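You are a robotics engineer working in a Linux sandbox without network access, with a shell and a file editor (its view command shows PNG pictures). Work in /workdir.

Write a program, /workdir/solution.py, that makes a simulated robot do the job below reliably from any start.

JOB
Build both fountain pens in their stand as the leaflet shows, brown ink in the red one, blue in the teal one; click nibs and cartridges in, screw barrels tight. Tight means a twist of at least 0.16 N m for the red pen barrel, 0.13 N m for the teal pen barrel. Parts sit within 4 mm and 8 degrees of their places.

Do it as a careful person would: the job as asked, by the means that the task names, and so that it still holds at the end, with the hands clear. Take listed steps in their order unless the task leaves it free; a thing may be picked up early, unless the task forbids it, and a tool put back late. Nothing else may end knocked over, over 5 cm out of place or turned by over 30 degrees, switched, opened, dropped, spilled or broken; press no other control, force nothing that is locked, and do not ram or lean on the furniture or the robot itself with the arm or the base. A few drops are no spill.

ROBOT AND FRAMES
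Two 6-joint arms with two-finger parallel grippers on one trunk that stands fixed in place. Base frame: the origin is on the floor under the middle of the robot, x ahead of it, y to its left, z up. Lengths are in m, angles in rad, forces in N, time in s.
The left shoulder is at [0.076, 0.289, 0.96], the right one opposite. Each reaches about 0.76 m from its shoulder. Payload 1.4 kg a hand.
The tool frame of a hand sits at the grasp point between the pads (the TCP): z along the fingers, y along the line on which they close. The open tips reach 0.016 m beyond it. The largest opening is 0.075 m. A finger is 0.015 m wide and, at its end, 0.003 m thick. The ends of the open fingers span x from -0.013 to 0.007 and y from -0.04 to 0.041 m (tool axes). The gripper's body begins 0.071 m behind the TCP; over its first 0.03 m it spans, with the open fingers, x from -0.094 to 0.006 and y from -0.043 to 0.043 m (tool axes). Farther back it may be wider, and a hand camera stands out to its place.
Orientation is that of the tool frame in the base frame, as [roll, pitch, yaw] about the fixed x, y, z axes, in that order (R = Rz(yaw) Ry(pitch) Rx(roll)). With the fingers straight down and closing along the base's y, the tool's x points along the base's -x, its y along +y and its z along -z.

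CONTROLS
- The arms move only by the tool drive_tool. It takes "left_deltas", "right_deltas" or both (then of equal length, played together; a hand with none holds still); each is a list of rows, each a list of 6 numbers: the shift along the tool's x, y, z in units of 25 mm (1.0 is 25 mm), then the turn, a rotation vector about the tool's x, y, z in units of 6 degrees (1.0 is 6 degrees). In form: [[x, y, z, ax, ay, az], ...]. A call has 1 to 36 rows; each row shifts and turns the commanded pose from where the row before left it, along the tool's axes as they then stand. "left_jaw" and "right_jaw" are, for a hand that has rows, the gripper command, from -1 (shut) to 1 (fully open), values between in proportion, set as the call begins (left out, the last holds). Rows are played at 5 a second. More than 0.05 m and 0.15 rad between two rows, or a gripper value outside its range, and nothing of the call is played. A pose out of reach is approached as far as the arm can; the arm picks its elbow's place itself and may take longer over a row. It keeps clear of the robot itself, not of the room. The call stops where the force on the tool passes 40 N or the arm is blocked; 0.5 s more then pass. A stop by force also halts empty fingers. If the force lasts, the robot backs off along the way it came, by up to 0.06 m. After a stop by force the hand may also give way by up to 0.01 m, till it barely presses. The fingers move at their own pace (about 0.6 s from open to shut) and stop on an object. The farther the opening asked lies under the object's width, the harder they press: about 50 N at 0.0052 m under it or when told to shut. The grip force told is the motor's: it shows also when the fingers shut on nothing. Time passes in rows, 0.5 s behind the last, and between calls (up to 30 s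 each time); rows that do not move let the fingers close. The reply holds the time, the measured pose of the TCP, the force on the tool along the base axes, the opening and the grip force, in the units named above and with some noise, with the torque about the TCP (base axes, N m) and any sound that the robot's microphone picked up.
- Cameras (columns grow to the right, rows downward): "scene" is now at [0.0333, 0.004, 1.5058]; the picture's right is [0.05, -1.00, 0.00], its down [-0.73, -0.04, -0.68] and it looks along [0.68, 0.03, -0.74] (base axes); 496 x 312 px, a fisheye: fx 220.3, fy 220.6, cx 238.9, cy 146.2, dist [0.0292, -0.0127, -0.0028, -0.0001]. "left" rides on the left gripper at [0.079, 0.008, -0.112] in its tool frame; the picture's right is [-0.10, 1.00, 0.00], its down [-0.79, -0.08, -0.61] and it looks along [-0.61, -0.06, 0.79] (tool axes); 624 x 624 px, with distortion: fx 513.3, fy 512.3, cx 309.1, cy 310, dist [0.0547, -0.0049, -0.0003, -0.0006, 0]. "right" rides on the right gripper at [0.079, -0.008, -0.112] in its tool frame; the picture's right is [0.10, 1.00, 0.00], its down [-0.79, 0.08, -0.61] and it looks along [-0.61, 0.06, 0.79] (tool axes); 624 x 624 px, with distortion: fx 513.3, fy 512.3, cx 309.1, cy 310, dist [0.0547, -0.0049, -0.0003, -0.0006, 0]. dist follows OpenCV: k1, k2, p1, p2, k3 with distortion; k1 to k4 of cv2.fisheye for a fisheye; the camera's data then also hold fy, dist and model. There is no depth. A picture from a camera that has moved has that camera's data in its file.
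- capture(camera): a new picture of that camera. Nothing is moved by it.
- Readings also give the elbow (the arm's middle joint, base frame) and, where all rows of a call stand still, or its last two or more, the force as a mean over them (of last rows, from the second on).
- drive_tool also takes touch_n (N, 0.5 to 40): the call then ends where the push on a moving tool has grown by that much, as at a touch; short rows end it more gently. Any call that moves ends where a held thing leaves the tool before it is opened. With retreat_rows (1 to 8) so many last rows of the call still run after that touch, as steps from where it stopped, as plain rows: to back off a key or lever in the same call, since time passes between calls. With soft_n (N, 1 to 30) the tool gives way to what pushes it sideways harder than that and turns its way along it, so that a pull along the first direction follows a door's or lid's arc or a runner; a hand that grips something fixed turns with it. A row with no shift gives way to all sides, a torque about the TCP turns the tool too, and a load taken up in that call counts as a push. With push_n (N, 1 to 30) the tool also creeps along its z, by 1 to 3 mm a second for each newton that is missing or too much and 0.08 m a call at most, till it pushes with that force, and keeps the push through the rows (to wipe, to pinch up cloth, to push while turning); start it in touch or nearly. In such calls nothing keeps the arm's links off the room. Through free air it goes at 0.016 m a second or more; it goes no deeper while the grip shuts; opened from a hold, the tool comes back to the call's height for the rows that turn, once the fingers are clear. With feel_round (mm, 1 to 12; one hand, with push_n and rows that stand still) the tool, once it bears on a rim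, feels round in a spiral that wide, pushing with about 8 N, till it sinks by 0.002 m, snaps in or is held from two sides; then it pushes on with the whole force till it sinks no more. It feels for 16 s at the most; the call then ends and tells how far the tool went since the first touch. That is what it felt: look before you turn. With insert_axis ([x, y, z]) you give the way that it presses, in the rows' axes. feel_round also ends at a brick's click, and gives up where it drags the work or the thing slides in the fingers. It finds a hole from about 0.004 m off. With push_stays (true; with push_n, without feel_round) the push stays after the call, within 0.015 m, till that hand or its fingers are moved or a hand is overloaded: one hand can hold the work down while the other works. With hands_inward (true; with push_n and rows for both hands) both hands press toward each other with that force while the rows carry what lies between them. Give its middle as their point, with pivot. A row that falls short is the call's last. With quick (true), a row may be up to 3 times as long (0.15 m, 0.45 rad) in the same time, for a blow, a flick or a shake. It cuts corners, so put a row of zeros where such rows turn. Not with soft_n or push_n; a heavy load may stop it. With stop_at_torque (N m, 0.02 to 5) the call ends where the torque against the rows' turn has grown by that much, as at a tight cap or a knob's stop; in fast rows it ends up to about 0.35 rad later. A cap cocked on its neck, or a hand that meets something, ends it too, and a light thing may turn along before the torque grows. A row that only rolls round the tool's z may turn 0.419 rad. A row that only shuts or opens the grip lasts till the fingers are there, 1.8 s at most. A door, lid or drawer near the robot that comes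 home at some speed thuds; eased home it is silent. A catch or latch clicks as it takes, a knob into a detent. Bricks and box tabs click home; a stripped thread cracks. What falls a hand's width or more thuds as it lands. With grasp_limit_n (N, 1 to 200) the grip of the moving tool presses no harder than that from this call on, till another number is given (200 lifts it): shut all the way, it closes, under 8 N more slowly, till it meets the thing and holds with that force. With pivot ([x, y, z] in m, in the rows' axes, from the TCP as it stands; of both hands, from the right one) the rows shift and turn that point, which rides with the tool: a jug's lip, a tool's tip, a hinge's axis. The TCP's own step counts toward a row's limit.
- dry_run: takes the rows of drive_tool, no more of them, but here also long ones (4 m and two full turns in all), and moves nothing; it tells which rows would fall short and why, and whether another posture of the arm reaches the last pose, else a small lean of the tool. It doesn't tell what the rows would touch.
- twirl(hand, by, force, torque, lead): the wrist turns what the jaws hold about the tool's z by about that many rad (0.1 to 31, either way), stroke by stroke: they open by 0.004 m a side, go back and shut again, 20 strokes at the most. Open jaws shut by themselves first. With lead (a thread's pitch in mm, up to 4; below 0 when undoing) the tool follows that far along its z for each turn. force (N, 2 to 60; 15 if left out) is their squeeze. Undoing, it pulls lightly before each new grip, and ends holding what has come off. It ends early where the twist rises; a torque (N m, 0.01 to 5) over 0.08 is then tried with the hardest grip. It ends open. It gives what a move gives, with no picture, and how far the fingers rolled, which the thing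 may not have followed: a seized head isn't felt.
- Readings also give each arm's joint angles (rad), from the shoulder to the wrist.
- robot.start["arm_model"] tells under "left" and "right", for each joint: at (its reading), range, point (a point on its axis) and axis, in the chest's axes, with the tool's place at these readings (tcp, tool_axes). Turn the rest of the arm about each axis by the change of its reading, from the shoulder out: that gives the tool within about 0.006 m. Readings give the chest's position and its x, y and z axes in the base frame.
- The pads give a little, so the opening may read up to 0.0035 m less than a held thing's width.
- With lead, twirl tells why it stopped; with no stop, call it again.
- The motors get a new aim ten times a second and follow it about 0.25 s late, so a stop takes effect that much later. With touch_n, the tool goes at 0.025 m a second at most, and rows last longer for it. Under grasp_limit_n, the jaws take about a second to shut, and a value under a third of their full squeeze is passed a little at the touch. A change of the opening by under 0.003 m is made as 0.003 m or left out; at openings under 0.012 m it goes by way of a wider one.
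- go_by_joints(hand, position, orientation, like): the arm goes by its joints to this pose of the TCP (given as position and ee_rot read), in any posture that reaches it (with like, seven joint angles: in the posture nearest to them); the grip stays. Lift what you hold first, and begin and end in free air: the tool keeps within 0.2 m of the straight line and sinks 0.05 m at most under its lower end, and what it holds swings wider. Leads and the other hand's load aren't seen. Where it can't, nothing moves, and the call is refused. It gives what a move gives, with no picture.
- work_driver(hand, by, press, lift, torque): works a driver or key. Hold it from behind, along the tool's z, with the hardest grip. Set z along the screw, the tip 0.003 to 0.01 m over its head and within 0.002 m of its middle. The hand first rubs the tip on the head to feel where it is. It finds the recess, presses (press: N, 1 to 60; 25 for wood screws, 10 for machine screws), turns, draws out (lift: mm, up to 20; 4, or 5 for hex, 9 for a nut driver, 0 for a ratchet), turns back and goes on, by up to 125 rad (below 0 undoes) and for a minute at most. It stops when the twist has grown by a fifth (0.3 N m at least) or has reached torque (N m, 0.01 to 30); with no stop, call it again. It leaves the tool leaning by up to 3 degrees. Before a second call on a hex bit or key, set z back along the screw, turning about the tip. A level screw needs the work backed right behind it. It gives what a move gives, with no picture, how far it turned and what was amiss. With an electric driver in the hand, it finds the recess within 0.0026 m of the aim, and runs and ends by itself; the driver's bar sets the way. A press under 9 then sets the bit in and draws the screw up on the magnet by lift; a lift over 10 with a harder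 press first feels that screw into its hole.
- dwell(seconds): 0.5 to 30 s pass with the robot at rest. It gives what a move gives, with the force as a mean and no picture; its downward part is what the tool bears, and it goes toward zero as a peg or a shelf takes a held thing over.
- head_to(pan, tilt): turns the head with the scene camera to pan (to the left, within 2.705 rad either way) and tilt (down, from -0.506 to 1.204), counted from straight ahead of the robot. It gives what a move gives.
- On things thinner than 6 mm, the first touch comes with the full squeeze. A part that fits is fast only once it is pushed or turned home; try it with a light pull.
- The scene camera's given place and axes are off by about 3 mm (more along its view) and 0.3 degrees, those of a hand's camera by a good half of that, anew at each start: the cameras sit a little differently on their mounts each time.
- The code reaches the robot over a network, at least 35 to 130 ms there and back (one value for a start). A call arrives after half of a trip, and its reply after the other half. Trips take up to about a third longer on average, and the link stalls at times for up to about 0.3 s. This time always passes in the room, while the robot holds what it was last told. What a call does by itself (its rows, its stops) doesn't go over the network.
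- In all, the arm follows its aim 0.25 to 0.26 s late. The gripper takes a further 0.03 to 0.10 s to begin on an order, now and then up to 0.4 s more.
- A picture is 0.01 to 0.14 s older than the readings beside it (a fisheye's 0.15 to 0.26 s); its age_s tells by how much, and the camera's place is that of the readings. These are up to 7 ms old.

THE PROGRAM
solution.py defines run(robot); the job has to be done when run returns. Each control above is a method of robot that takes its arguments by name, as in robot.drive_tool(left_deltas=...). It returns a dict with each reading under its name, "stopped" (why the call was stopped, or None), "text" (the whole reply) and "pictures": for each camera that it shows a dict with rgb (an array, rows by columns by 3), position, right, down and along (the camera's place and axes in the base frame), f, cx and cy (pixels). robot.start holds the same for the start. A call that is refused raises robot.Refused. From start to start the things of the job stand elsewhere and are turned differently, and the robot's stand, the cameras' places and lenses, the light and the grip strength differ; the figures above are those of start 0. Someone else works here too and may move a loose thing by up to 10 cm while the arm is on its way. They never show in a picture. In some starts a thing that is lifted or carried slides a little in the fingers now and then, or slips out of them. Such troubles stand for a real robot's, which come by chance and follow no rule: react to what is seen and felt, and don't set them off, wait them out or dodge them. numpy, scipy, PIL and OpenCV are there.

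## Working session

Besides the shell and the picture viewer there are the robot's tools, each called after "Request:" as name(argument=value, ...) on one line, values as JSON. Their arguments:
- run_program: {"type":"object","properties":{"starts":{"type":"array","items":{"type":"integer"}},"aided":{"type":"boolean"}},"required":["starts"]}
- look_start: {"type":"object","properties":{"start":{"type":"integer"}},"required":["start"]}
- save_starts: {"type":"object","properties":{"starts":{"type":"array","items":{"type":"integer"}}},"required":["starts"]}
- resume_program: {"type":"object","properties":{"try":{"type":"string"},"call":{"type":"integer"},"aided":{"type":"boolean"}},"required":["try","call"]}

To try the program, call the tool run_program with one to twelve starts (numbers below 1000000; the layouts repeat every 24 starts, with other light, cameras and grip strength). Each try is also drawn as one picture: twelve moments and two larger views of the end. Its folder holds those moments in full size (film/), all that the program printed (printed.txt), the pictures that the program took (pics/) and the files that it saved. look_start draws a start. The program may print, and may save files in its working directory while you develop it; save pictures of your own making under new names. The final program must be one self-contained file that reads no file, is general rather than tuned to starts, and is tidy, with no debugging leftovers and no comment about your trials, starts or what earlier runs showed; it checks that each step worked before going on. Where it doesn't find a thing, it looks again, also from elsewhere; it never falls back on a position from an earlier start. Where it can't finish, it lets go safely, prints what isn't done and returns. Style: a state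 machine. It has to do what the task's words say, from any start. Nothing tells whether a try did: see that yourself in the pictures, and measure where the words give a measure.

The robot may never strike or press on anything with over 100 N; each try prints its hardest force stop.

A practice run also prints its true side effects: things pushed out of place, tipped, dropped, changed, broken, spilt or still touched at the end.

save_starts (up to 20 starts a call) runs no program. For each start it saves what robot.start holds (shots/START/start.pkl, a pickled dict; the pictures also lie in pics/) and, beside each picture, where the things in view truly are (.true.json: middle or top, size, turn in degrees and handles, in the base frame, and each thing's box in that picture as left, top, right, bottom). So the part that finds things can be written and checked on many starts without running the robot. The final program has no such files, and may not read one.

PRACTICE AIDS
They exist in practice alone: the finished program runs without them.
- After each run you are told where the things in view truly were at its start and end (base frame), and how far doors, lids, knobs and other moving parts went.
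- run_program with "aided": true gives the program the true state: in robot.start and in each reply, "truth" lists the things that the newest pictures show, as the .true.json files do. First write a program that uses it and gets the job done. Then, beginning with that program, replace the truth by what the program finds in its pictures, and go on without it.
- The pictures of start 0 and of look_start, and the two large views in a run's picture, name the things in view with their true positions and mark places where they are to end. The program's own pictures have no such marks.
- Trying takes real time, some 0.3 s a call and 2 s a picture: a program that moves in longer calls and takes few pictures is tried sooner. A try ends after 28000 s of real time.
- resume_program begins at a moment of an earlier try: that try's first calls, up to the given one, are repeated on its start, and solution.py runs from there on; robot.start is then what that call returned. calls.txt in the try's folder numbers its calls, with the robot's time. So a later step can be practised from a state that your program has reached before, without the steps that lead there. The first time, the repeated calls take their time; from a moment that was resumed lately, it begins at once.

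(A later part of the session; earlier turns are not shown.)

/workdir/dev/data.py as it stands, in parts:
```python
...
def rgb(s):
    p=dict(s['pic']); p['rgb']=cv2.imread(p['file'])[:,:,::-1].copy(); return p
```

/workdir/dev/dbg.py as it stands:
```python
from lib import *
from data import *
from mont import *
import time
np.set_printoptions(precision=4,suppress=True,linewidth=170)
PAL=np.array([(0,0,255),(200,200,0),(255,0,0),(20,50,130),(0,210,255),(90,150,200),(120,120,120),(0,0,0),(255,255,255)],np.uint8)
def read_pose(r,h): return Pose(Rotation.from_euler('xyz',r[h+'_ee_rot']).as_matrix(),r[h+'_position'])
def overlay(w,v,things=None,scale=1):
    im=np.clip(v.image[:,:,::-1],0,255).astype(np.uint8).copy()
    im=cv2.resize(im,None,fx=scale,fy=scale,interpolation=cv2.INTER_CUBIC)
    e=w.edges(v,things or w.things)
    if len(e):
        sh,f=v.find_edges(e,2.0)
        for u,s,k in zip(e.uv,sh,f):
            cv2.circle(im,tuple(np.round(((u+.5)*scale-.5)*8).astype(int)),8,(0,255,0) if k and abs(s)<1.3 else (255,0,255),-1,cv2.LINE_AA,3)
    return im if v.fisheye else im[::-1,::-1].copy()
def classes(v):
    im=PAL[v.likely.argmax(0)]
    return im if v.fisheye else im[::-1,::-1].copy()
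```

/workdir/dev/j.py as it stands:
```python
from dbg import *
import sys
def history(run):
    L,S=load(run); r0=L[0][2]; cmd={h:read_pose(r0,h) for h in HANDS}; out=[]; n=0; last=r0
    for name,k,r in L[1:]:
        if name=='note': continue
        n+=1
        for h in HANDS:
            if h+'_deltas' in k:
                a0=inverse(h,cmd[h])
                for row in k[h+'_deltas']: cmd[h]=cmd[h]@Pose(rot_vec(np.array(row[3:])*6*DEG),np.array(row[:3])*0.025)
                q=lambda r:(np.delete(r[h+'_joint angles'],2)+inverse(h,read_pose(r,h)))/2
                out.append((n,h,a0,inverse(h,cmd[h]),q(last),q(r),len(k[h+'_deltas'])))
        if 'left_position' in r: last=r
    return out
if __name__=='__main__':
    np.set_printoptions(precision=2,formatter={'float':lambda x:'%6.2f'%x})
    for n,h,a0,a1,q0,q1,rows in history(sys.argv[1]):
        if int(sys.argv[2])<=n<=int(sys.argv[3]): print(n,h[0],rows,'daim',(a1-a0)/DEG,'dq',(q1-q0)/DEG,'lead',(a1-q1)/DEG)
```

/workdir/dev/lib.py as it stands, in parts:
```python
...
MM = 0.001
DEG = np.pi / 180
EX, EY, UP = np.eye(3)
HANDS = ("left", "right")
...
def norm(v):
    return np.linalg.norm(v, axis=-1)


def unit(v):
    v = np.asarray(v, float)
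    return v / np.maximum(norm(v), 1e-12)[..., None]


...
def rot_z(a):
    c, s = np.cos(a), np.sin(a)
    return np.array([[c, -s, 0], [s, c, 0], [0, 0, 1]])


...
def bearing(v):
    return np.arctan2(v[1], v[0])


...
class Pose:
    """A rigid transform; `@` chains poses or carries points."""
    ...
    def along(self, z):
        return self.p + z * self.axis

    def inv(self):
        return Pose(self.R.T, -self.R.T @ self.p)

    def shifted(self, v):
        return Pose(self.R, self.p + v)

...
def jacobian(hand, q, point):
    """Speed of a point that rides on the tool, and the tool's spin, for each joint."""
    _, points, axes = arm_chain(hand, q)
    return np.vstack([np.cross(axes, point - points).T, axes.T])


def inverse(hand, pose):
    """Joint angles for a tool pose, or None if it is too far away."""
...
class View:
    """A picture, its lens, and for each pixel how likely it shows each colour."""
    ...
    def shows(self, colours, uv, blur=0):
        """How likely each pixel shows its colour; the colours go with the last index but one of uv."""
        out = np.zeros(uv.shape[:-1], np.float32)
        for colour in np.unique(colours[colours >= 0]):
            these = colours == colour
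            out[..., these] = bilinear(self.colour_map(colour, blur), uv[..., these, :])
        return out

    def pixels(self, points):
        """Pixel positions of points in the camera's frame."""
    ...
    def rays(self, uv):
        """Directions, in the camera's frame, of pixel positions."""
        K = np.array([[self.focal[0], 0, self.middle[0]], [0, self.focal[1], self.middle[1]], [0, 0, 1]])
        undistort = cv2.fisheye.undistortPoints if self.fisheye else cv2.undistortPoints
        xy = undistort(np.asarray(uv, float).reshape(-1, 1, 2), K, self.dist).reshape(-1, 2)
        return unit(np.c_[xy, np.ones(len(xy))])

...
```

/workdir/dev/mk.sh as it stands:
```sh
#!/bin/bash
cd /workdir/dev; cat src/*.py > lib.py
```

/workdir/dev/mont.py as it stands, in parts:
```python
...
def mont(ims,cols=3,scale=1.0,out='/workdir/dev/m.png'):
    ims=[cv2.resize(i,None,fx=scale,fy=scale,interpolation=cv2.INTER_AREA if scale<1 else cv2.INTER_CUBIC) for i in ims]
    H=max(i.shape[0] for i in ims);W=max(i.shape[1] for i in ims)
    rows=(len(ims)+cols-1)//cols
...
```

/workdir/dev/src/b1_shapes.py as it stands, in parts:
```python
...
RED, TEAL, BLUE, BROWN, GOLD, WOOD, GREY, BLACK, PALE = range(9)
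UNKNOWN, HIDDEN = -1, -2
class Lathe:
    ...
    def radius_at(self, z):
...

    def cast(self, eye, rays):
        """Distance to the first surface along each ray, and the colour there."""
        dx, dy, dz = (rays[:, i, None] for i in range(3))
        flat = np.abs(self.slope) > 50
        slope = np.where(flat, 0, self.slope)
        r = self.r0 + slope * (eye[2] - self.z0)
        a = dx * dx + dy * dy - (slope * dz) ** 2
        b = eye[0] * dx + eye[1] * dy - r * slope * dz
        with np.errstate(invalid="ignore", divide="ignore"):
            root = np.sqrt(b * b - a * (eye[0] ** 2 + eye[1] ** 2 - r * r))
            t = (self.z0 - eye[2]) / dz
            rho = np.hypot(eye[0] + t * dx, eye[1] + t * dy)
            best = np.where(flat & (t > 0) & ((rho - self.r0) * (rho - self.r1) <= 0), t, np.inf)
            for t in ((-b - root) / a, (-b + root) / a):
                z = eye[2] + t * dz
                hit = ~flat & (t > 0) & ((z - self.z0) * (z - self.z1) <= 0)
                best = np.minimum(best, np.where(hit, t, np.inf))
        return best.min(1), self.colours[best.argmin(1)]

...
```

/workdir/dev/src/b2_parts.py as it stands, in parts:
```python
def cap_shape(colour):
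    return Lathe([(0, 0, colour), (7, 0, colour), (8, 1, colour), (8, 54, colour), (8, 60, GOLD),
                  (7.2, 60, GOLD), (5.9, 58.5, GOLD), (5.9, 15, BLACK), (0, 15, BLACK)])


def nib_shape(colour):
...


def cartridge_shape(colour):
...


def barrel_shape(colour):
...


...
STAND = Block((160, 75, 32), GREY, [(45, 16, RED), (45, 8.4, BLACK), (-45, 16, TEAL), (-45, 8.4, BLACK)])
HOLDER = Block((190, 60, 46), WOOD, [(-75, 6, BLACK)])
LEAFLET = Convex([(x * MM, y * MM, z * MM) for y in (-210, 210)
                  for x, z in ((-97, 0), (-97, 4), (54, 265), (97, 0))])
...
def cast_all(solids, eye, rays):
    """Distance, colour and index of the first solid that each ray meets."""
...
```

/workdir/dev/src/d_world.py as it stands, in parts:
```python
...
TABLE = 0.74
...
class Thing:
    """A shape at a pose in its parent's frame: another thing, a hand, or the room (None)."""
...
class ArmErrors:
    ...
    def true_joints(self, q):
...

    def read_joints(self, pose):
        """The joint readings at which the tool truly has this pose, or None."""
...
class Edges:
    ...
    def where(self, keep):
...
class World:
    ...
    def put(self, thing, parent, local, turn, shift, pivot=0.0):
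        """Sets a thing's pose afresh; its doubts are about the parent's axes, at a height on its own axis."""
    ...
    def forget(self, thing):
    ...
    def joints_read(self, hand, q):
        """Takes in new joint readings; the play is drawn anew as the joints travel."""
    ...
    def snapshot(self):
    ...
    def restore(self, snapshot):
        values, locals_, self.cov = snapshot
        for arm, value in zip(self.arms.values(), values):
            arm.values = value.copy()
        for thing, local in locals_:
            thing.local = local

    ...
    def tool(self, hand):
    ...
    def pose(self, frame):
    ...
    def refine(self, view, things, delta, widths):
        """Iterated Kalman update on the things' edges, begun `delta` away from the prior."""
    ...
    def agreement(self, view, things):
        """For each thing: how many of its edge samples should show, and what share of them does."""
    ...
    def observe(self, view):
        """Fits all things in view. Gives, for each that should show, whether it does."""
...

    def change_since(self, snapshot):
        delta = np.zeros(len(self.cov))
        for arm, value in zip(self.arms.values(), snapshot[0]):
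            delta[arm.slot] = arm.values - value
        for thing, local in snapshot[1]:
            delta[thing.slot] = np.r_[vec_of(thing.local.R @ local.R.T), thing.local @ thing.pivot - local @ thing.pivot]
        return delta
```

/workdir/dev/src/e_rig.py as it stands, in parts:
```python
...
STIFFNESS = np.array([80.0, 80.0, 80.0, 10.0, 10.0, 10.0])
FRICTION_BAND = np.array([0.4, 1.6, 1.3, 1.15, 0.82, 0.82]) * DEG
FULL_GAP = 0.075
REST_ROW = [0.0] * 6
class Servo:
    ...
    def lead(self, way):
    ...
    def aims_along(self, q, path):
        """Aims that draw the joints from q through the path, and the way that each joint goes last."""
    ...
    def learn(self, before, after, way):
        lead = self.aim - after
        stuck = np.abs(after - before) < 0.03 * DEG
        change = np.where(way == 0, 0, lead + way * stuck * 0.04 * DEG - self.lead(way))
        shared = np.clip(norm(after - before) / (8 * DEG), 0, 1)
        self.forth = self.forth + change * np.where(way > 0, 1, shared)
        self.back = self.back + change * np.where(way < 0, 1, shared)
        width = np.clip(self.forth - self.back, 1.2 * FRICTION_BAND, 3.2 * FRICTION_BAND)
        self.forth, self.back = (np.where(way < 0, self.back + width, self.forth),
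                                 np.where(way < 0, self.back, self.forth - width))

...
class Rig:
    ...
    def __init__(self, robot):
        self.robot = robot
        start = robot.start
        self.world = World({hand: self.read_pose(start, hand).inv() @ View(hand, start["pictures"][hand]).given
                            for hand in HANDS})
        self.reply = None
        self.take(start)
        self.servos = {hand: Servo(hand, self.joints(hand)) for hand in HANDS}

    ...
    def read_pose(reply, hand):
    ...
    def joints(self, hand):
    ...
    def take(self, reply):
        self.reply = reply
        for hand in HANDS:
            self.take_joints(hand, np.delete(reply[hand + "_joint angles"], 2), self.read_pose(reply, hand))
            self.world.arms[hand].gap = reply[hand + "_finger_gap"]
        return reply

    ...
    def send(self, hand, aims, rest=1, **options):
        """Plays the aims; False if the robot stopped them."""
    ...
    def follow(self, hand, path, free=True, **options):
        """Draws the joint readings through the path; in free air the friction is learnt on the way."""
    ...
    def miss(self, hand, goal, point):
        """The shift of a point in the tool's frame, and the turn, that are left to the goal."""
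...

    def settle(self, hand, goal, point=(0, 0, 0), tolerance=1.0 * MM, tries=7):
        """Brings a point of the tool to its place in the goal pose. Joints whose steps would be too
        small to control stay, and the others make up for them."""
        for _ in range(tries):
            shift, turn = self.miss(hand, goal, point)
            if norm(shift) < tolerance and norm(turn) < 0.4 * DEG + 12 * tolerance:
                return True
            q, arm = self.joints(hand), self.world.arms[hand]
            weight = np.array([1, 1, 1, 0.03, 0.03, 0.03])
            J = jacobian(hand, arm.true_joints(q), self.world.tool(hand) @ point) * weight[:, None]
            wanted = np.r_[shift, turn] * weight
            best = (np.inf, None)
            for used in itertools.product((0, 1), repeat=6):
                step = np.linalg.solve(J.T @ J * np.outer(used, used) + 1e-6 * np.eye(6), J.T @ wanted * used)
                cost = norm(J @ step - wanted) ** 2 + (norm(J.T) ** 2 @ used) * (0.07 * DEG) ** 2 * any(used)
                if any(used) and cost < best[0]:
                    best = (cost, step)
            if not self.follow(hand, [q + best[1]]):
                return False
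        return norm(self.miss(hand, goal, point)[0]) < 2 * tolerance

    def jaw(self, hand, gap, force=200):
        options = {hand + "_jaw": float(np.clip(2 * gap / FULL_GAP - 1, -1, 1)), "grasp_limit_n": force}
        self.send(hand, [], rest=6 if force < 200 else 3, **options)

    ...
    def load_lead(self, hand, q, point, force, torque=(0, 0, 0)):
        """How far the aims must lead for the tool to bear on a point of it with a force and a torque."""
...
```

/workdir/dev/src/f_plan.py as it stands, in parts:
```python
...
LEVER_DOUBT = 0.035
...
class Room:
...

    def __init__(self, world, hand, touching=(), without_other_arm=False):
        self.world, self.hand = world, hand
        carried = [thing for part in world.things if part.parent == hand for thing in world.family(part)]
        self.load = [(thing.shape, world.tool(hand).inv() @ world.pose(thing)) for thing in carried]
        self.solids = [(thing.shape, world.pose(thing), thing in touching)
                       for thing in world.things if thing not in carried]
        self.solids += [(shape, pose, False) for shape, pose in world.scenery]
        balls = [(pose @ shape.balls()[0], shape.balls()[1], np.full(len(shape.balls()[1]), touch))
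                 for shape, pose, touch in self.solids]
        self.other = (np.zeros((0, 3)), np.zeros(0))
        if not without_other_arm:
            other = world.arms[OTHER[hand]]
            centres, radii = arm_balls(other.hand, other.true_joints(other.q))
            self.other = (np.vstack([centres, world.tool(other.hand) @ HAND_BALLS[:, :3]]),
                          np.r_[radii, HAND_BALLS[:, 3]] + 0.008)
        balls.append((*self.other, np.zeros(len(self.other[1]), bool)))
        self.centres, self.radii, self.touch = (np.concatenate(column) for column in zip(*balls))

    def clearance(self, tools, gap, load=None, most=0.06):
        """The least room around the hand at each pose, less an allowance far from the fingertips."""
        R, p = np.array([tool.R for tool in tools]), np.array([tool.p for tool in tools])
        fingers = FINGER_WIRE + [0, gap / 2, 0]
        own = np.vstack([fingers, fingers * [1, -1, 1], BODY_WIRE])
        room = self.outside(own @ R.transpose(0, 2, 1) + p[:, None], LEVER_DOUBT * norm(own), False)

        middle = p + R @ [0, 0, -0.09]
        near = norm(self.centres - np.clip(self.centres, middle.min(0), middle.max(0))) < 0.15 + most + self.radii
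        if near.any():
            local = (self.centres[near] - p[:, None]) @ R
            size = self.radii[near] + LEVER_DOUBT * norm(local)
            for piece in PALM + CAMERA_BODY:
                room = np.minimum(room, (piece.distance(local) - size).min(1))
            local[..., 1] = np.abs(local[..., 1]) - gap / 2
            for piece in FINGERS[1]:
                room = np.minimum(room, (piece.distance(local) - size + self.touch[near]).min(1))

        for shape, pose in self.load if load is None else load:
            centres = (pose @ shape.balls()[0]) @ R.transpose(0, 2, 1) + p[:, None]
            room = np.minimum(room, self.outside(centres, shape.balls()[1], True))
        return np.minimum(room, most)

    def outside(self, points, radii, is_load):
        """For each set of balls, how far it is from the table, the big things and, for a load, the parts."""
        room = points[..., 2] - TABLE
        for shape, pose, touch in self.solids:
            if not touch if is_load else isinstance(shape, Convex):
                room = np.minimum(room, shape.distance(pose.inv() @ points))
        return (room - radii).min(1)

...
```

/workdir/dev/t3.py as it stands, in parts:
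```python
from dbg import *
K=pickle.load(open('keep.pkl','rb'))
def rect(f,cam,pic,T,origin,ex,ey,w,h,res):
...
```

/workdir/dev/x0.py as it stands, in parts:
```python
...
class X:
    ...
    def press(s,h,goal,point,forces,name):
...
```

```bash
cd /workdir/dev; cat > j2.py <<'E'
from j import *
import matplotlib
E
python3 -c "import matplotlib" 2>&1; cat > j2.py <<'E'
from j import *
H=history('007')+[]
np.set_printoptions(precision=2,formatter={'float':lambda x:'%6.2f'%x})
for n,h,a0,a1,q0,q1,rows in H[:70]: print(n,h[0],rows,'daim',(a1-a0)/DEG,'dq',(q1-q0)/DEG,'lead',(a1-q1)/DEG)
E
python3 j2.py
```

```text
Traceback (most recent call last):
  File "<string>", line 1, in <module>
    import matplotlib
ModuleNotFoundError: No module named 'matplotlib'
1 l 14 daim [ 56.12  18.54  -4.99 -14.89  -1.10  55.34] dq [ 55.92  17.58  -4.03 -13.91  -0.88  54.68] lead [  0.19   0.95  -0.93  -0.97  -0.22   0.64]
2 r 17 daim [  7.69  -8.99  22.49 -30.92 -41.03 -74.71] dq [  7.37 -10.15  21.60 -29.56 -39.86 -73.88] lead [  0.42   1.14   0.90  -1.37  -1.14  -0.83]
4 r 6 daim [ 13.62   7.49   5.09 -22.85   5.42  16.17] dq [ 13.65   7.55   5.28 -23.03   3.27  14.57] lead [  0.39   1.08   0.71  -1.19   1.01   0.77]
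6 l 3 daim [  0.00   0.00   0.00   0.00   0.00   0.00] dq [ -0.00   0.08  -0.10   0.05  -0.03  -0.00] lead [  0.19   0.84  -0.73  -0.98  -0.15   0.58]
9 r 6 daim [-13.62  -7.49  -5.09  22.85  -5.42 -16.17] dq [-12.94  -5.27  -3.07  20.30  -3.60 -14.54] lead [ -0.28  -1.13  -1.36   1.41  -0.79  -0.96]
12 l 16 daim [  9.61  -1.73   2.52  -0.79   0.00 -80.39] dq [  9.29   0.93   0.74  -0.65   0.07 -78.82] lead [  0.52  -1.80   1.04  -1.04  -0.19  -0.98]
15 r 17 daim [-39.85   4.10 -13.51  27.53  41.93  43.16] dq [-39.67   1.87 -13.28  27.46  40.24  41.28] lead [ -0.38   1.09  -1.46   1.28   0.90   1.01]
16 l 11 daim [ -5.38   0.65  -7.10 -18.54   0.73  49.46] dq [ -4.52  -0.18  -4.64 -18.54  -0.35  47.80] lead [ -0.42  -0.98  -1.48  -0.94   0.92   0.76]
17 l 4 daim [  0.00   3.32   7.02 -10.34   0.00   0.00] dq [ -0.05   1.20   4.81 -10.27   0.01   0.13] lead [ -0.37   1.15   0.73  -1.01   0.91   0.63]
18 l 3 daim [  0.00   1.06   1.35  -2.41   0.00   0.00] dq [  0.01   0.94   1.24  -2.35   0.02   0.03] lead [ -0.38   1.27   0.84  -1.07   0.89   0.60]
20 l 3 daim [  0.00   1.16   1.22  -2.38   0.00   0.00] dq [ -0.06   1.20   1.24  -2.55  -0.01  -0.00] lead [ -0.32   1.24   0.83  -0.91   0.91   0.60]
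22 l 3 daim [  0.00  -1.16  -1.22   2.38   0.00   0.00] dq [ -0.02  -0.02  -0.08   0.24  -0.01  -0.05] lead [ -0.29   0.10  -0.32   1.23   0.92   0.65]
24 l 3 daim [  0.00  -1.06  -1.35   2.41   0.00   0.00] dq [ -0.03  -0.04  -0.35   2.48  -0.03  -0.02] lead [ -0.27  -0.93  -1.31   1.16   0.95   0.67]
26 l 3 daim [  0.00  -0.96  -1.48   2.44   0.00   0.00] dq [ -0.00  -0.12  -1.04   2.28  -0.01   0.00] lead [ -0.26  -1.77  -1.75   1.33   0.96   0.67]
28 l 3 daim [  0.00   0.96   1.48  -2.44   0.00   0.00] dq [ -0.01   0.10   0.02  -0.24   0.02   0.04] lead [ -0.25  -0.91  -0.30  -0.87   0.94   0.63]
30 l 3 daim [  0.00   1.06   1.35  -2.41   0.00   0.00] dq [  0.02   0.01   0.33  -2.44   0.03   0.04] lead [ -0.27   0.14   0.72  -0.85   0.91   0.59]
32 l 3 daim [ -0.99   1.91  -3.00   1.08  -0.42  -0.90] dq [ -0.91   0.66  -0.53  -0.04  -0.02  -0.13] lead [ -0.35   1.40  -1.75   0.27   0.52  -0.18]
34 l 3 daim [ -0.94   1.97  -3.14   1.17  -0.40  -0.86] dq [ -1.00   2.02  -3.38   0.13  -0.10  -0.27] lead [ -0.29   1.34  -1.51   1.31   0.21  -0.76]
36 l 3 daim [  0.94  -1.97   3.14  -1.17   0.40   0.86] dq [  0.33  -0.10   0.83   0.04   0.07   0.15] lead [  0.32  -0.53   0.80   0.10   0.55  -0.05]
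38 l 3 daim [  0.99  -1.91   3.00  -1.08   0.42   0.90] dq [  0.93  -0.57   3.05  -0.18   0.13   0.18] lead [  0.39  -1.87   0.75  -0.79   0.84   0.66]
40 l 3 daim [ -1.38  -1.38   2.14  -0.76  -0.58  -1.25] dq [ -0.50  -1.21   1.96  -0.58  -0.07  -0.10] lead [ -0.50  -2.04   0.93  -0.98   0.33  -0.50]
42 l 3 daim [ -1.43  -1.33   2.02  -0.69  -0.61  -1.30] dq [ -1.65  -1.40   2.01  -0.70  -0.11  -0.81] lead [ -0.28  -1.97   0.93  -0.97  -0.16  -0.99]
44 l 3 daim [  1.43   1.33  -2.02   0.69   0.61   1.30] dq [  0.72   0.07  -0.06  -0.02   0.11   0.12] lead [  0.42  -0.71  -1.03  -0.26   0.33   0.19]
46 l 3 daim [  1.38   1.38  -2.14   0.76   0.58   1.25] dq [  1.48   0.09  -1.54  -0.01   0.08   0.76] lead [  0.32   0.58  -1.62   0.51   0.84   0.69]
48 l 3 daim [  0.65   0.00   0.02  -0.02   0.27  -5.41] dq [  0.57   0.05  -0.69   0.11   0.18  -3.82] lead [  0.41   0.53  -0.91   0.39   0.93  -0.90]
50 l 3 daim [ -0.65  -0.00  -0.02   0.02  -0.27   5.41] dq [ -0.19   0.00   0.00   0.01   0.04   3.63] lead [ -0.05   0.52  -0.94   0.39   0.61   0.88]
52 l 3 daim [ -0.65  -0.06   0.11  -0.06  -0.27   5.41] dq [ -0.27  -0.03   0.05  -0.13  -0.07   5.44] lead [ -0.44   0.49  -0.87   0.45   0.40   0.85]
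54 l 3 daim [  0.65   0.06  -0.11   0.06   0.27  -5.41] dq [  0.24   0.04  -0.15   0.14   0.02  -3.63] lead [ -0.03   0.51  -0.84   0.38   0.65  -0.93]
56 l 7 daim [  3.90   8.56 -18.62  26.43   4.35  28.68] dq [  3.52   7.76 -18.25  25.76   3.99  26.79] lead [  0.36   1.31  -1.21   1.05   1.01   0.97]
57 l 5 daim [  0.00   6.43   7.28 -13.71   0.00   0.00] dq [  0.12   6.69   5.18 -11.61   0.02   0.18] lead [  0.24   1.05   0.89  -1.05   0.99   0.79]
58 l 3 daim [ -0.43   0.74  -1.36   0.58  -0.06  -0.42] dq [ -0.19   0.37   0.04  -0.04   0.01  -0.03] lead [  0.01   1.43  -0.50  -0.44   0.92   0.40]
59 l 3 daim [ -0.42   0.76  -1.39   0.59  -0.06  -0.42] dq [ -0.18   0.94  -0.65   0.05  -0.02  -0.05] lead [ -0.23   1.25  -1.24   0.11   0.88   0.03]
60 l 3 daim [ -0.41   0.77  -1.42   0.61  -0.06  -0.41] dq [ -0.19   0.66  -1.54   0.04  -0.04  -0.14] lead [ -0.46   1.36  -1.12   0.68   0.85  -0.25]
61 l 3 daim [ -0.40   0.79  -1.46   0.63  -0.06  -0.40] dq [ -0.54   0.63  -1.21   0.30   0.04   0.04] lead [ -0.32   1.53  -1.36   1.02   0.75  -0.69]
62 l 3 daim [ -0.40   0.81  -1.49   0.65  -0.06  -0.39] dq [ -0.36   0.80  -1.49   0.65   0.01  -0.41] lead [ -0.36   1.53  -1.36   1.03   0.68  -0.67]
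63 l 3 daim [ -0.39   0.82  -1.53   0.67  -0.06  -0.39] dq [ -0.40   0.83  -1.35   0.53   0.03  -0.34] lead [ -0.35   1.53  -1.55   1.17   0.59  -0.72]
64 l 3 daim [ -0.38   0.84  -1.57   0.70  -0.06  -0.38] dq [ -0.26   0.91  -1.71   0.78  -0.03  -0.34] lead [ -0.48   1.46  -1.41   1.08   0.57  -0.76]
65 l 3 daim [ -0.38   0.86  -1.62   0.72  -0.06  -0.37] dq [ -0.31   0.69  -1.39   0.82  -0.06  -0.39] lead [ -0.55   1.64  -1.63   0.98   0.57  -0.75]
66 l 3 daim [ -0.37   0.89  -1.66   0.75  -0.06  -0.37] dq [ -0.40   0.91  -1.71   1.05  -0.10  -0.42] lead [ -0.51   1.62  -1.59   0.68   0.61  -0.70]
67 l 3 daim [ -0.36   0.91  -1.71   0.77  -0.06  -0.36] dq [ -0.47   0.98  -1.87   0.58  -0.03  -0.34] lead [ -0.41   1.55  -1.43   0.87   0.59  -0.72]
68 l 3 daim [ -0.36   0.94  -1.77   0.80  -0.06  -0.36] dq [ -0.33   1.02  -1.85   0.62  -0.02  -0.37] lead [ -0.43   1.47  -1.35   1.06   0.55  -0.71]
69 l 3 daim [ -0.35   0.97  -1.83   0.84  -0.06  -0.35] dq [ -0.37   0.73  -1.46   0.67   0.05  -0.31] lead [ -0.42   1.71  -1.72   1.22   0.44  -0.75]
70 l 5 daim [  2.21 -11.36   1.65   9.89   0.34   2.19] dq [  1.49  -8.44  -0.24   9.99  -0.02   0.62] lead [  0.31  -1.22   0.17   1.12   0.80   0.82]
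```

```bash
cd /workdir/dev
python3 - <<'E'
s=open('src/b2_parts.py').read()
s=s.replace("(8, 54, colour), (8, 60, GOLD)","(8, 53, colour), (8, 60, GOLD)")
open('src/b2_parts.py','w').write(s)
s=open('src/e_rig.py').read()
old=s[s.index("    def settle(self"):s.index("    def jaw(self")]
new='''    def settle(self, hand, goal, point=(0, 0, 0), tolerance=MM, slack=(UP, 1.0), tries=6):
        """Brings a point of the tool to its place in the goal pose; along the direction in `slack` it may
        be that many times further off. Each joint that moves adds its own scatter, so as few move as will do."""
        direction, times = slack
        weight = np.diag([1, 1, 1, 0.04, 0.04, 0.04])
        weight[:3, :3] -= (1 - 1 / times) * np.outer(direction, direction)
        for attempt in range(tries + 1):
            wanted = weight @ np.concatenate(self.miss(hand, goal, point))
            if norm(wanted) < tolerance * (1 + 0.08 * attempt) or attempt == tries:
                return norm(wanted) < 2.5 * tolerance
            q, arm = self.joints(hand), self.world.arms[hand]
            J = weight @ jacobian(hand, arm.true_joints(q), self.world.tool(hand) @ point)
            used = np.array(list(itertools.product((0, 1), repeat=6))[1:])
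            normal = J.T @ J * used[:, None] * used[..., None] + 1e-6 * np.eye(6)
            steps = np.linalg.solve(normal, (J.T @ wanted * used)[..., None])[..., 0]
            cost = norm(steps @ J.T - wanted) ** 2 + used @ (norm(J.T) * JOINT_SCATTER) ** 2
            if not self.follow(hand, [q + steps[cost.argmin()]], rest=2):
                return False

    def wiggle(self, hand, goal, point, axis, force, radius, rounds=1):
        """Circles the tool round the goal pose while it bears on a point with a force along the axis."""
        arm, servo = self.world.arms[hand], self.servos[hand]
        across = unit(np.cross(axis, goal.R[:, 1]))
        angles = np.arange(8 * rounds + 1) * np.pi / 4
        offsets = [radius * (np.cos(a) * across + np.sin(a) * np.cross(axis, across)) for a in angles]
        path = [arm.read_joints(goal.shifted(offset)) for offset in offsets + [np.zeros(3)]]
        if any(q is None for q in path):
            return False
        load = self.load_lead(hand, path[-1], point, force * axis)
        aims = servo.aims_along(self.joints(hand), path)[0]
        return self.send(hand, [aim + load for aim in aims[-len(path):]])

'''
s=s.replace(old,new)
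s=s.replace("FULL_GAP = 0.075","JOINT_SCATTER = np.array([0.06, 0.1, 0.16, 0.3, 0.12, 0.2]) * DEG\nFULL_GAP = 0.075")
s=s.replace("FRICTION_BAND = np.array([0.4, 1.6, 1.3, 1.15, 0.82, 0.82]) * DEG","FRICTION_BAND = np.array([0.3, 1.5, 1.0, 1.05, 0.82, 0.8]) * DEG")
s=s.replace('''        self.world = World({hand: self.read_pose(start, hand).inv() @ View(hand, start["pictures"][hand]).given
                            for hand in HANDS})''','''        pictures = {hand: start["pictures"].get(hand) or robot.capture(camera=hand)["pictures"][hand] for hand in HANDS}
        self.world = World({hand: self.read_pose(start, hand).inv() @ View(hand, pictures[hand]).given
                            for hand in HANDS})''')
s=s.replace("change = np.where(way == 0, 0, lead + way * stuck * 0.04 * DEG - self.lead(way))","change = np.where(way == 0, 0, lead + way * stuck * 0.04 * DEG - self.lead(way)) * np.where(stuck, 1, TRUST)")
s=s.replace("FULL_GAP = 0.075","TRUST = np.array([0.7, 0.7, 0.6, 0.3, 0.5, 0.3])\nFULL_GAP = 0.075",1)
open('src/e_rig.py','w').write(s)
s=open('src/f_plan.py').read()
s=s.replace('''            if not touch if is_load else isinstance(shape, Convex):''','''            if not touch if is_load else isinstance(shape, Convex):''')
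s=s.replace('''        room = points[..., 2] - TABLE
''','''        room = points[..., 2] - TABLE + (is_load and self.on_table)
''')
s=s.replace('''touching=(), without_other_arm=False):
        self.world, self.hand = world, hand''','''touching=(), without_other_arm=False, on_table=False):
        self.world, self.hand, self.on_table = world, hand, on_table''')
s=s.replace('''        room = self.outside(own @ R.transpose(0, 2, 1) + p[:, None], LEVER_DOUBT * norm(own), False)
''','''        points = own @ R.transpose(0, 2, 1) + p[:, None]
        if self.on_table:
            points[:, own[:, 2] > -0.02, 2] = np.maximum(points[:, own[:, 2] > -0.02, 2], TABLE + 0.018)
        room = self.outside(points, LEVER_DOUBT * norm(own), False)
''')
open('src/f_plan.py','w').write(s)
E
cat > src/g_find.py <<'E'
# ---------------------------------------------------------------------------------------------
# Finding things
# ---------------------------------------------------------------------------------------------


def lying_pose(point, height, direction):
    """A part that lies level with this height of its axis at the point; its own x points down."""
    axis = np.array([np.cos(direction), np.sin(direction), 0])
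    return Pose(np.array([-UP, np.cross(axis, -UP), axis]).T, point - height * axis)


def likeness(view, eye, shape, poses):
    """For each pose, how much more the part's colours show on it than beside it."""
    z = np.linspace(4 * MM, shape.length - 2 * MM, 14)
    radius, colours = shape.radius_at(z), shape.colour_at(z)
    axes = np.array([pose.axis for pose in poses])[:, None]
    on = np.array([pose.p for pose in poses])[:, None] + z[:, None] * axes
    across = unit(np.cross(on - eye.p, axes))
    pixel = norm(on - eye.p)[..., None] / view.focal[0]
    beside = across * (radius[:, None] + np.maximum(3 * MM, 1.6 * pixel))

    def shown(points):
        uv = view.pixels(eye.inv() @ points)
        dark = (colours == BLACK) | (colours == HIDDEN)
        return view.shows(np.where(dark, BLACK, colours), uv) + dark * view.shows(np.full(len(z), GREY), uv)

    return (shown(on) - (shown(on + beside) + shown(on - beside)) / 2).mean(1)


def spot_lying(world, view, part):
    """The likeliest pose of a part that lies on the table or on a block, and its likeness."""
    eye, shape = world.eye(view), part.shape
    mask = (view.likely[part.colour] > 0.4).astype(np.uint8)
    count, _, stats, middles = cv2.connectedComponentsWithStats(mask)
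    solids = [(solid, pose) for solid, pose in world.solids(view.camera) if solid is not shape]
    z = np.linspace(0, shape.length, 63)
    height = z[shape.colour_at(z) == part.colour].mean()
    best = (0.0, None)
    for i in 1 + np.argsort(-stats[1:, cv2.CC_STAT_AREA])[:25]:
        ray = eye.R @ view.rays(middles[i])[0]
        depth, colour, index = (a[0] for a in cast_all(solids, eye.p, ray[None]))
        if ray[2] > -0.1 or colour == part.colour or colour == HIDDEN:
            continue
        levels = [TABLE] + ([TABLE + solids[index][0].height] if index >= 0 and colour in (WOOD, GREY) else [])
        for level in levels:
            distance = (level + shape.radius - eye.p[2]) / ray[2]
            area = stats[i, cv2.CC_STAT_AREA] * (distance / view.focal[0]) ** 2
            if distance > min(depth + 0.02, 1.3) or not 0.08 < area / shape.area_of(part.colour) < 4:
                continue
            poses = [lying_pose(eye.p + distance * ray, height + shift, direction)
                     for direction in np.arange(0, 360, 5) * DEG for shift in np.array([-6, -3, 0, 3, 6]) * MM]
            scores = likeness(view, eye, shape, poses)
            if scores.max() > best[0]:
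                best = (scores.max(), poses[scores.argmax()])
    return best
E
python3 - <<'E'
s=open('/workdir/dev/src/b1_shapes.py').read()
s=s.replace('''    def cast(self, eye, rays):
        """Distance to the first surface''','''    def colour_at(self, z):
        z = np.clip(z, 1e-5, self.length - 1e-5)[:, None]
        inside = (z >= np.minimum(self.z0, self.z1)) & (z <= np.maximum(self.z0, self.z1))
        return self.colours[np.where(inside, self.r0 + self.slope * (z - self.z0), 0).argmax(-1)]

    def area_of(self, colour):
        """How much of the side view has this colour."""
        return ((self.r0 + self.r1) * np.maximum(self.z1 - self.z0, 0))[self.colours == colour].sum()

    def cast(self, eye, rays):
        """Distance to the first surface''',1)
open('/workdir/dev/src/b1_shapes.py','w').write(s)
s=open('/workdir/dev/src/d_world.py').read()
s=s.replace('''    def change_since(self''','''    def adopt(self, view, thing, pose, turn, shift):
        """Takes in a thing that was just spotted at about this pose; False if its edges don't bear that out."""
        start = self.snapshot()
        self.put(thing, None, pose, turn, shift, thing.shape.centre[2])
        self.cov = self.refine(view, [thing], np.zeros(len(self.cov)), (9, 6, 4, 2.5))
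        count, thing.share = self.agreement(view, [thing])[thing]
        if count >= 10 and thing.share > 0.5:
            return True
        self.forget(thing)
        self.restore(start)
        return False

    def change_since(self''')
s=s.replace('''        values, locals_, self.cov = snapshot
''','''        values, locals_, cov = snapshot
        self.cov = np.pad(cov, (0, len(self.cov) - len(cov)))
''')
open('/workdir/dev/src/d_world.py','w').write(s)
E
./mk.sh
cat > t5.py <<'E'
from dbg import *
K=pickle.load(open('keep.pkl','rb'))
L,S=load('006')
mounts={s['cam']:read_pose(s['r'],s['cam']).inv()@View(s['cam'],rgb(s)).given for s in S[:3] if s['cam']!='scene'}
w=World(mounts)
st=Thing('stand',STAND); w.put(st,None,Pose(rot_z(82*DEG),[.444,.015,.74]),[0,0,0.3*DEG],[.3*MM,.3*MM,0])
w.scenery.append((LEAFLET,Pose(rot_z(-6*DEG),[.647,-.041,.74])))
for c,ink,p in((RED,BLUE,[.448,.23,.74]),(TEAL,BROWN,[.417,-.203,.74])):
    ho=Thing('holder',HOLDER); w.put(ho,None,Pose(rot_z(-2*DEG),p),[0,0,0.3*DEG],[.3*MM,.3*MM,0])
    for n,sh,x,z in(('ink',cartridge_shape(ink),-25,34),('cap',cap_shape(c),25,24),('barrel',barrel_shape(c),75,46)):
        w.put(Thing(n,sh),ho,Pose(p=[x*MM,0,z*MM]),[.5*DEG,.5*DEG,0],[.4*MM,.4*MM,.3*MM])
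nibs=[Thing('nib',nib_shape(c),c) for c in(RED,TEAL)]
ims=[]
for s in S[3:]:
    for h in HANDS:
        P=read_pose(s['r'],h) if h!=s['cam'] else View(h,rgb(s)).given@mounts[h].inv()
        w.joints_read(h,inverse(h,P)); w.arms[h].gap=s['r'][h+'_finger_gap']
    v=View(s['cam'],rgb(s)); w.observe(v)
    for n in nibs:
        t=time.time(); sc,p=spot_lying(w,v,n)
        if p is not None:
            print(s['pic']['file'][-13:-4],n.colour,'%.2f'%sc,p.along(.031),'%.0f'%(bearing(p.axis)/DEG),'%.2fs'%(time.time()-t),end=' ')
            if sc>0.2 and s['cam']!='scene':
                snap=w.snapshot()
                ok=w.adopt(v,n,p,np.array([2,2,10])*DEG,np.array([10,10,.5])*MM); print(ok,n.share,end=' ')
                if ok:
                    print(n.local.along(.031),'%.0f'%(bearing(n.local.axis)/DEG),end=''); o=overlay(w,v,[n],3); u=(v.size-v.pixels(w.eye(v).inv()@n.local.along(.031)))*3
                    o=cv2.copyMakeBorder(o,250,250,250,250,0); ims.append(o[int(u[1]):int(u[1])+500,int(u[0]):int(u[0])+500])
                    w.forget(n); w.restore(snap)
            print()
mont(ims[:12],4,0.9)
E
python3 t5.py
```

```text
005_scene 0 0.44 [ 0.4298 -0.1118  0.748 ] -130 0.02s 
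005_scene 1 0.57 [0.3383 0.0815 0.748 ] 15 0.01s 
/015_left 0 0.44 [ 0.4237 -0.1257  0.748 ] -140 0.02s False 0.7777777777777778 
/015_left 1 0.28 [0.3672 0.074  0.748 ] 160 0.02s False 0.0 
/023_left 0 0.85 [ 0.4223 -0.1177  0.748 ] -125 0.02s True 0.5909090909090909 [ 0.4246 -0.1174  0.7479] -131
/025_left 0 0.73 [ 0.4221 -0.1183  0.748 ] -120 0.01s False 0.44 
/032_left 0 0.74 [ 0.4219 -0.1188  0.748 ] -125 0.01s True 0.7659574468085106 [ 0.425  -0.1175  0.7479] -131
/035_left 0 0.63 [ 0.4227 -0.116   0.748 ] -130 0.01s True 0.9473684210526315 [ 0.4243 -0.1186  0.748 ] -129
/037_left 1 0.80 [0.3401 0.0807 0.748 ] 20 0.01s True 0.6666666666666666 [0.3398 0.0828 0.7479] 11
/040_left 0 0.68 [ 0.4229 -0.12    0.748 ] -130 0.01s True 0.75 [ 0.4249 -0.1174  0.7479] -130
/040_left 1 0.62 [0.3351 0.0811 0.748 ] 15 0.01s False 0.3728813559322034 
/042_left 0 0.87 [ 0.4224 -0.1179  0.748 ] -125 0.01s True 0.6595744680851063 [ 0.4245 -0.1184  0.7479] -129
057_right 0 0.41 [ 0.4322 -0.1154  0.748 ] -150 0.02s False 0.21621621621621623 
057_right 1 0.71 [0.3395 0.0829 0.748 ] 20 0.01s True 0.7843137254901961 [0.34   0.0831 0.7481] 5
074_right 1 0.46 [0.3375 0.0873 0.748 ] -5 0.01s True 0.6333333333333333 [0.3384 0.0821 0.7479] 14
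077_right 0 0.84 [ 0.4242 -0.1192  0.748 ] -130 0.02s True 0.7708333333333334 [ 0.4247 -0.1193  0.7479] -130Traceback (most recent call last):
  File "/workdir/dev/t5.py", line 31, in <module>
    mont(ims[:12],4,0.9)
    ~~~~^^^^^^^^^^^^^^^^
  File "/workdir/dev/mont.py", line 3, in mont
    ims=[cv2.resize(i,None,fx=scale,fy=scale,interpolation=cv2.INTER_AREA if scale<1 else cv2.INTER_CUBIC) for i in ims]
         ~~~~~~~~~~^^^^^^^^^^^^^^^^^^^^^^^^^^^^^^^^^^^^^^^^^^^^^^^^^^^^^^^^^^^^^^^^^^^^^^^^^^^^^^^^^^^^^^^
cv2.error: OpenCV(4.12.0) /io/opencv/modules/imgproc/src/resize.cpp:4208: error: (-215:Assertion failed) !ssize.empty() in function 'resize'
```

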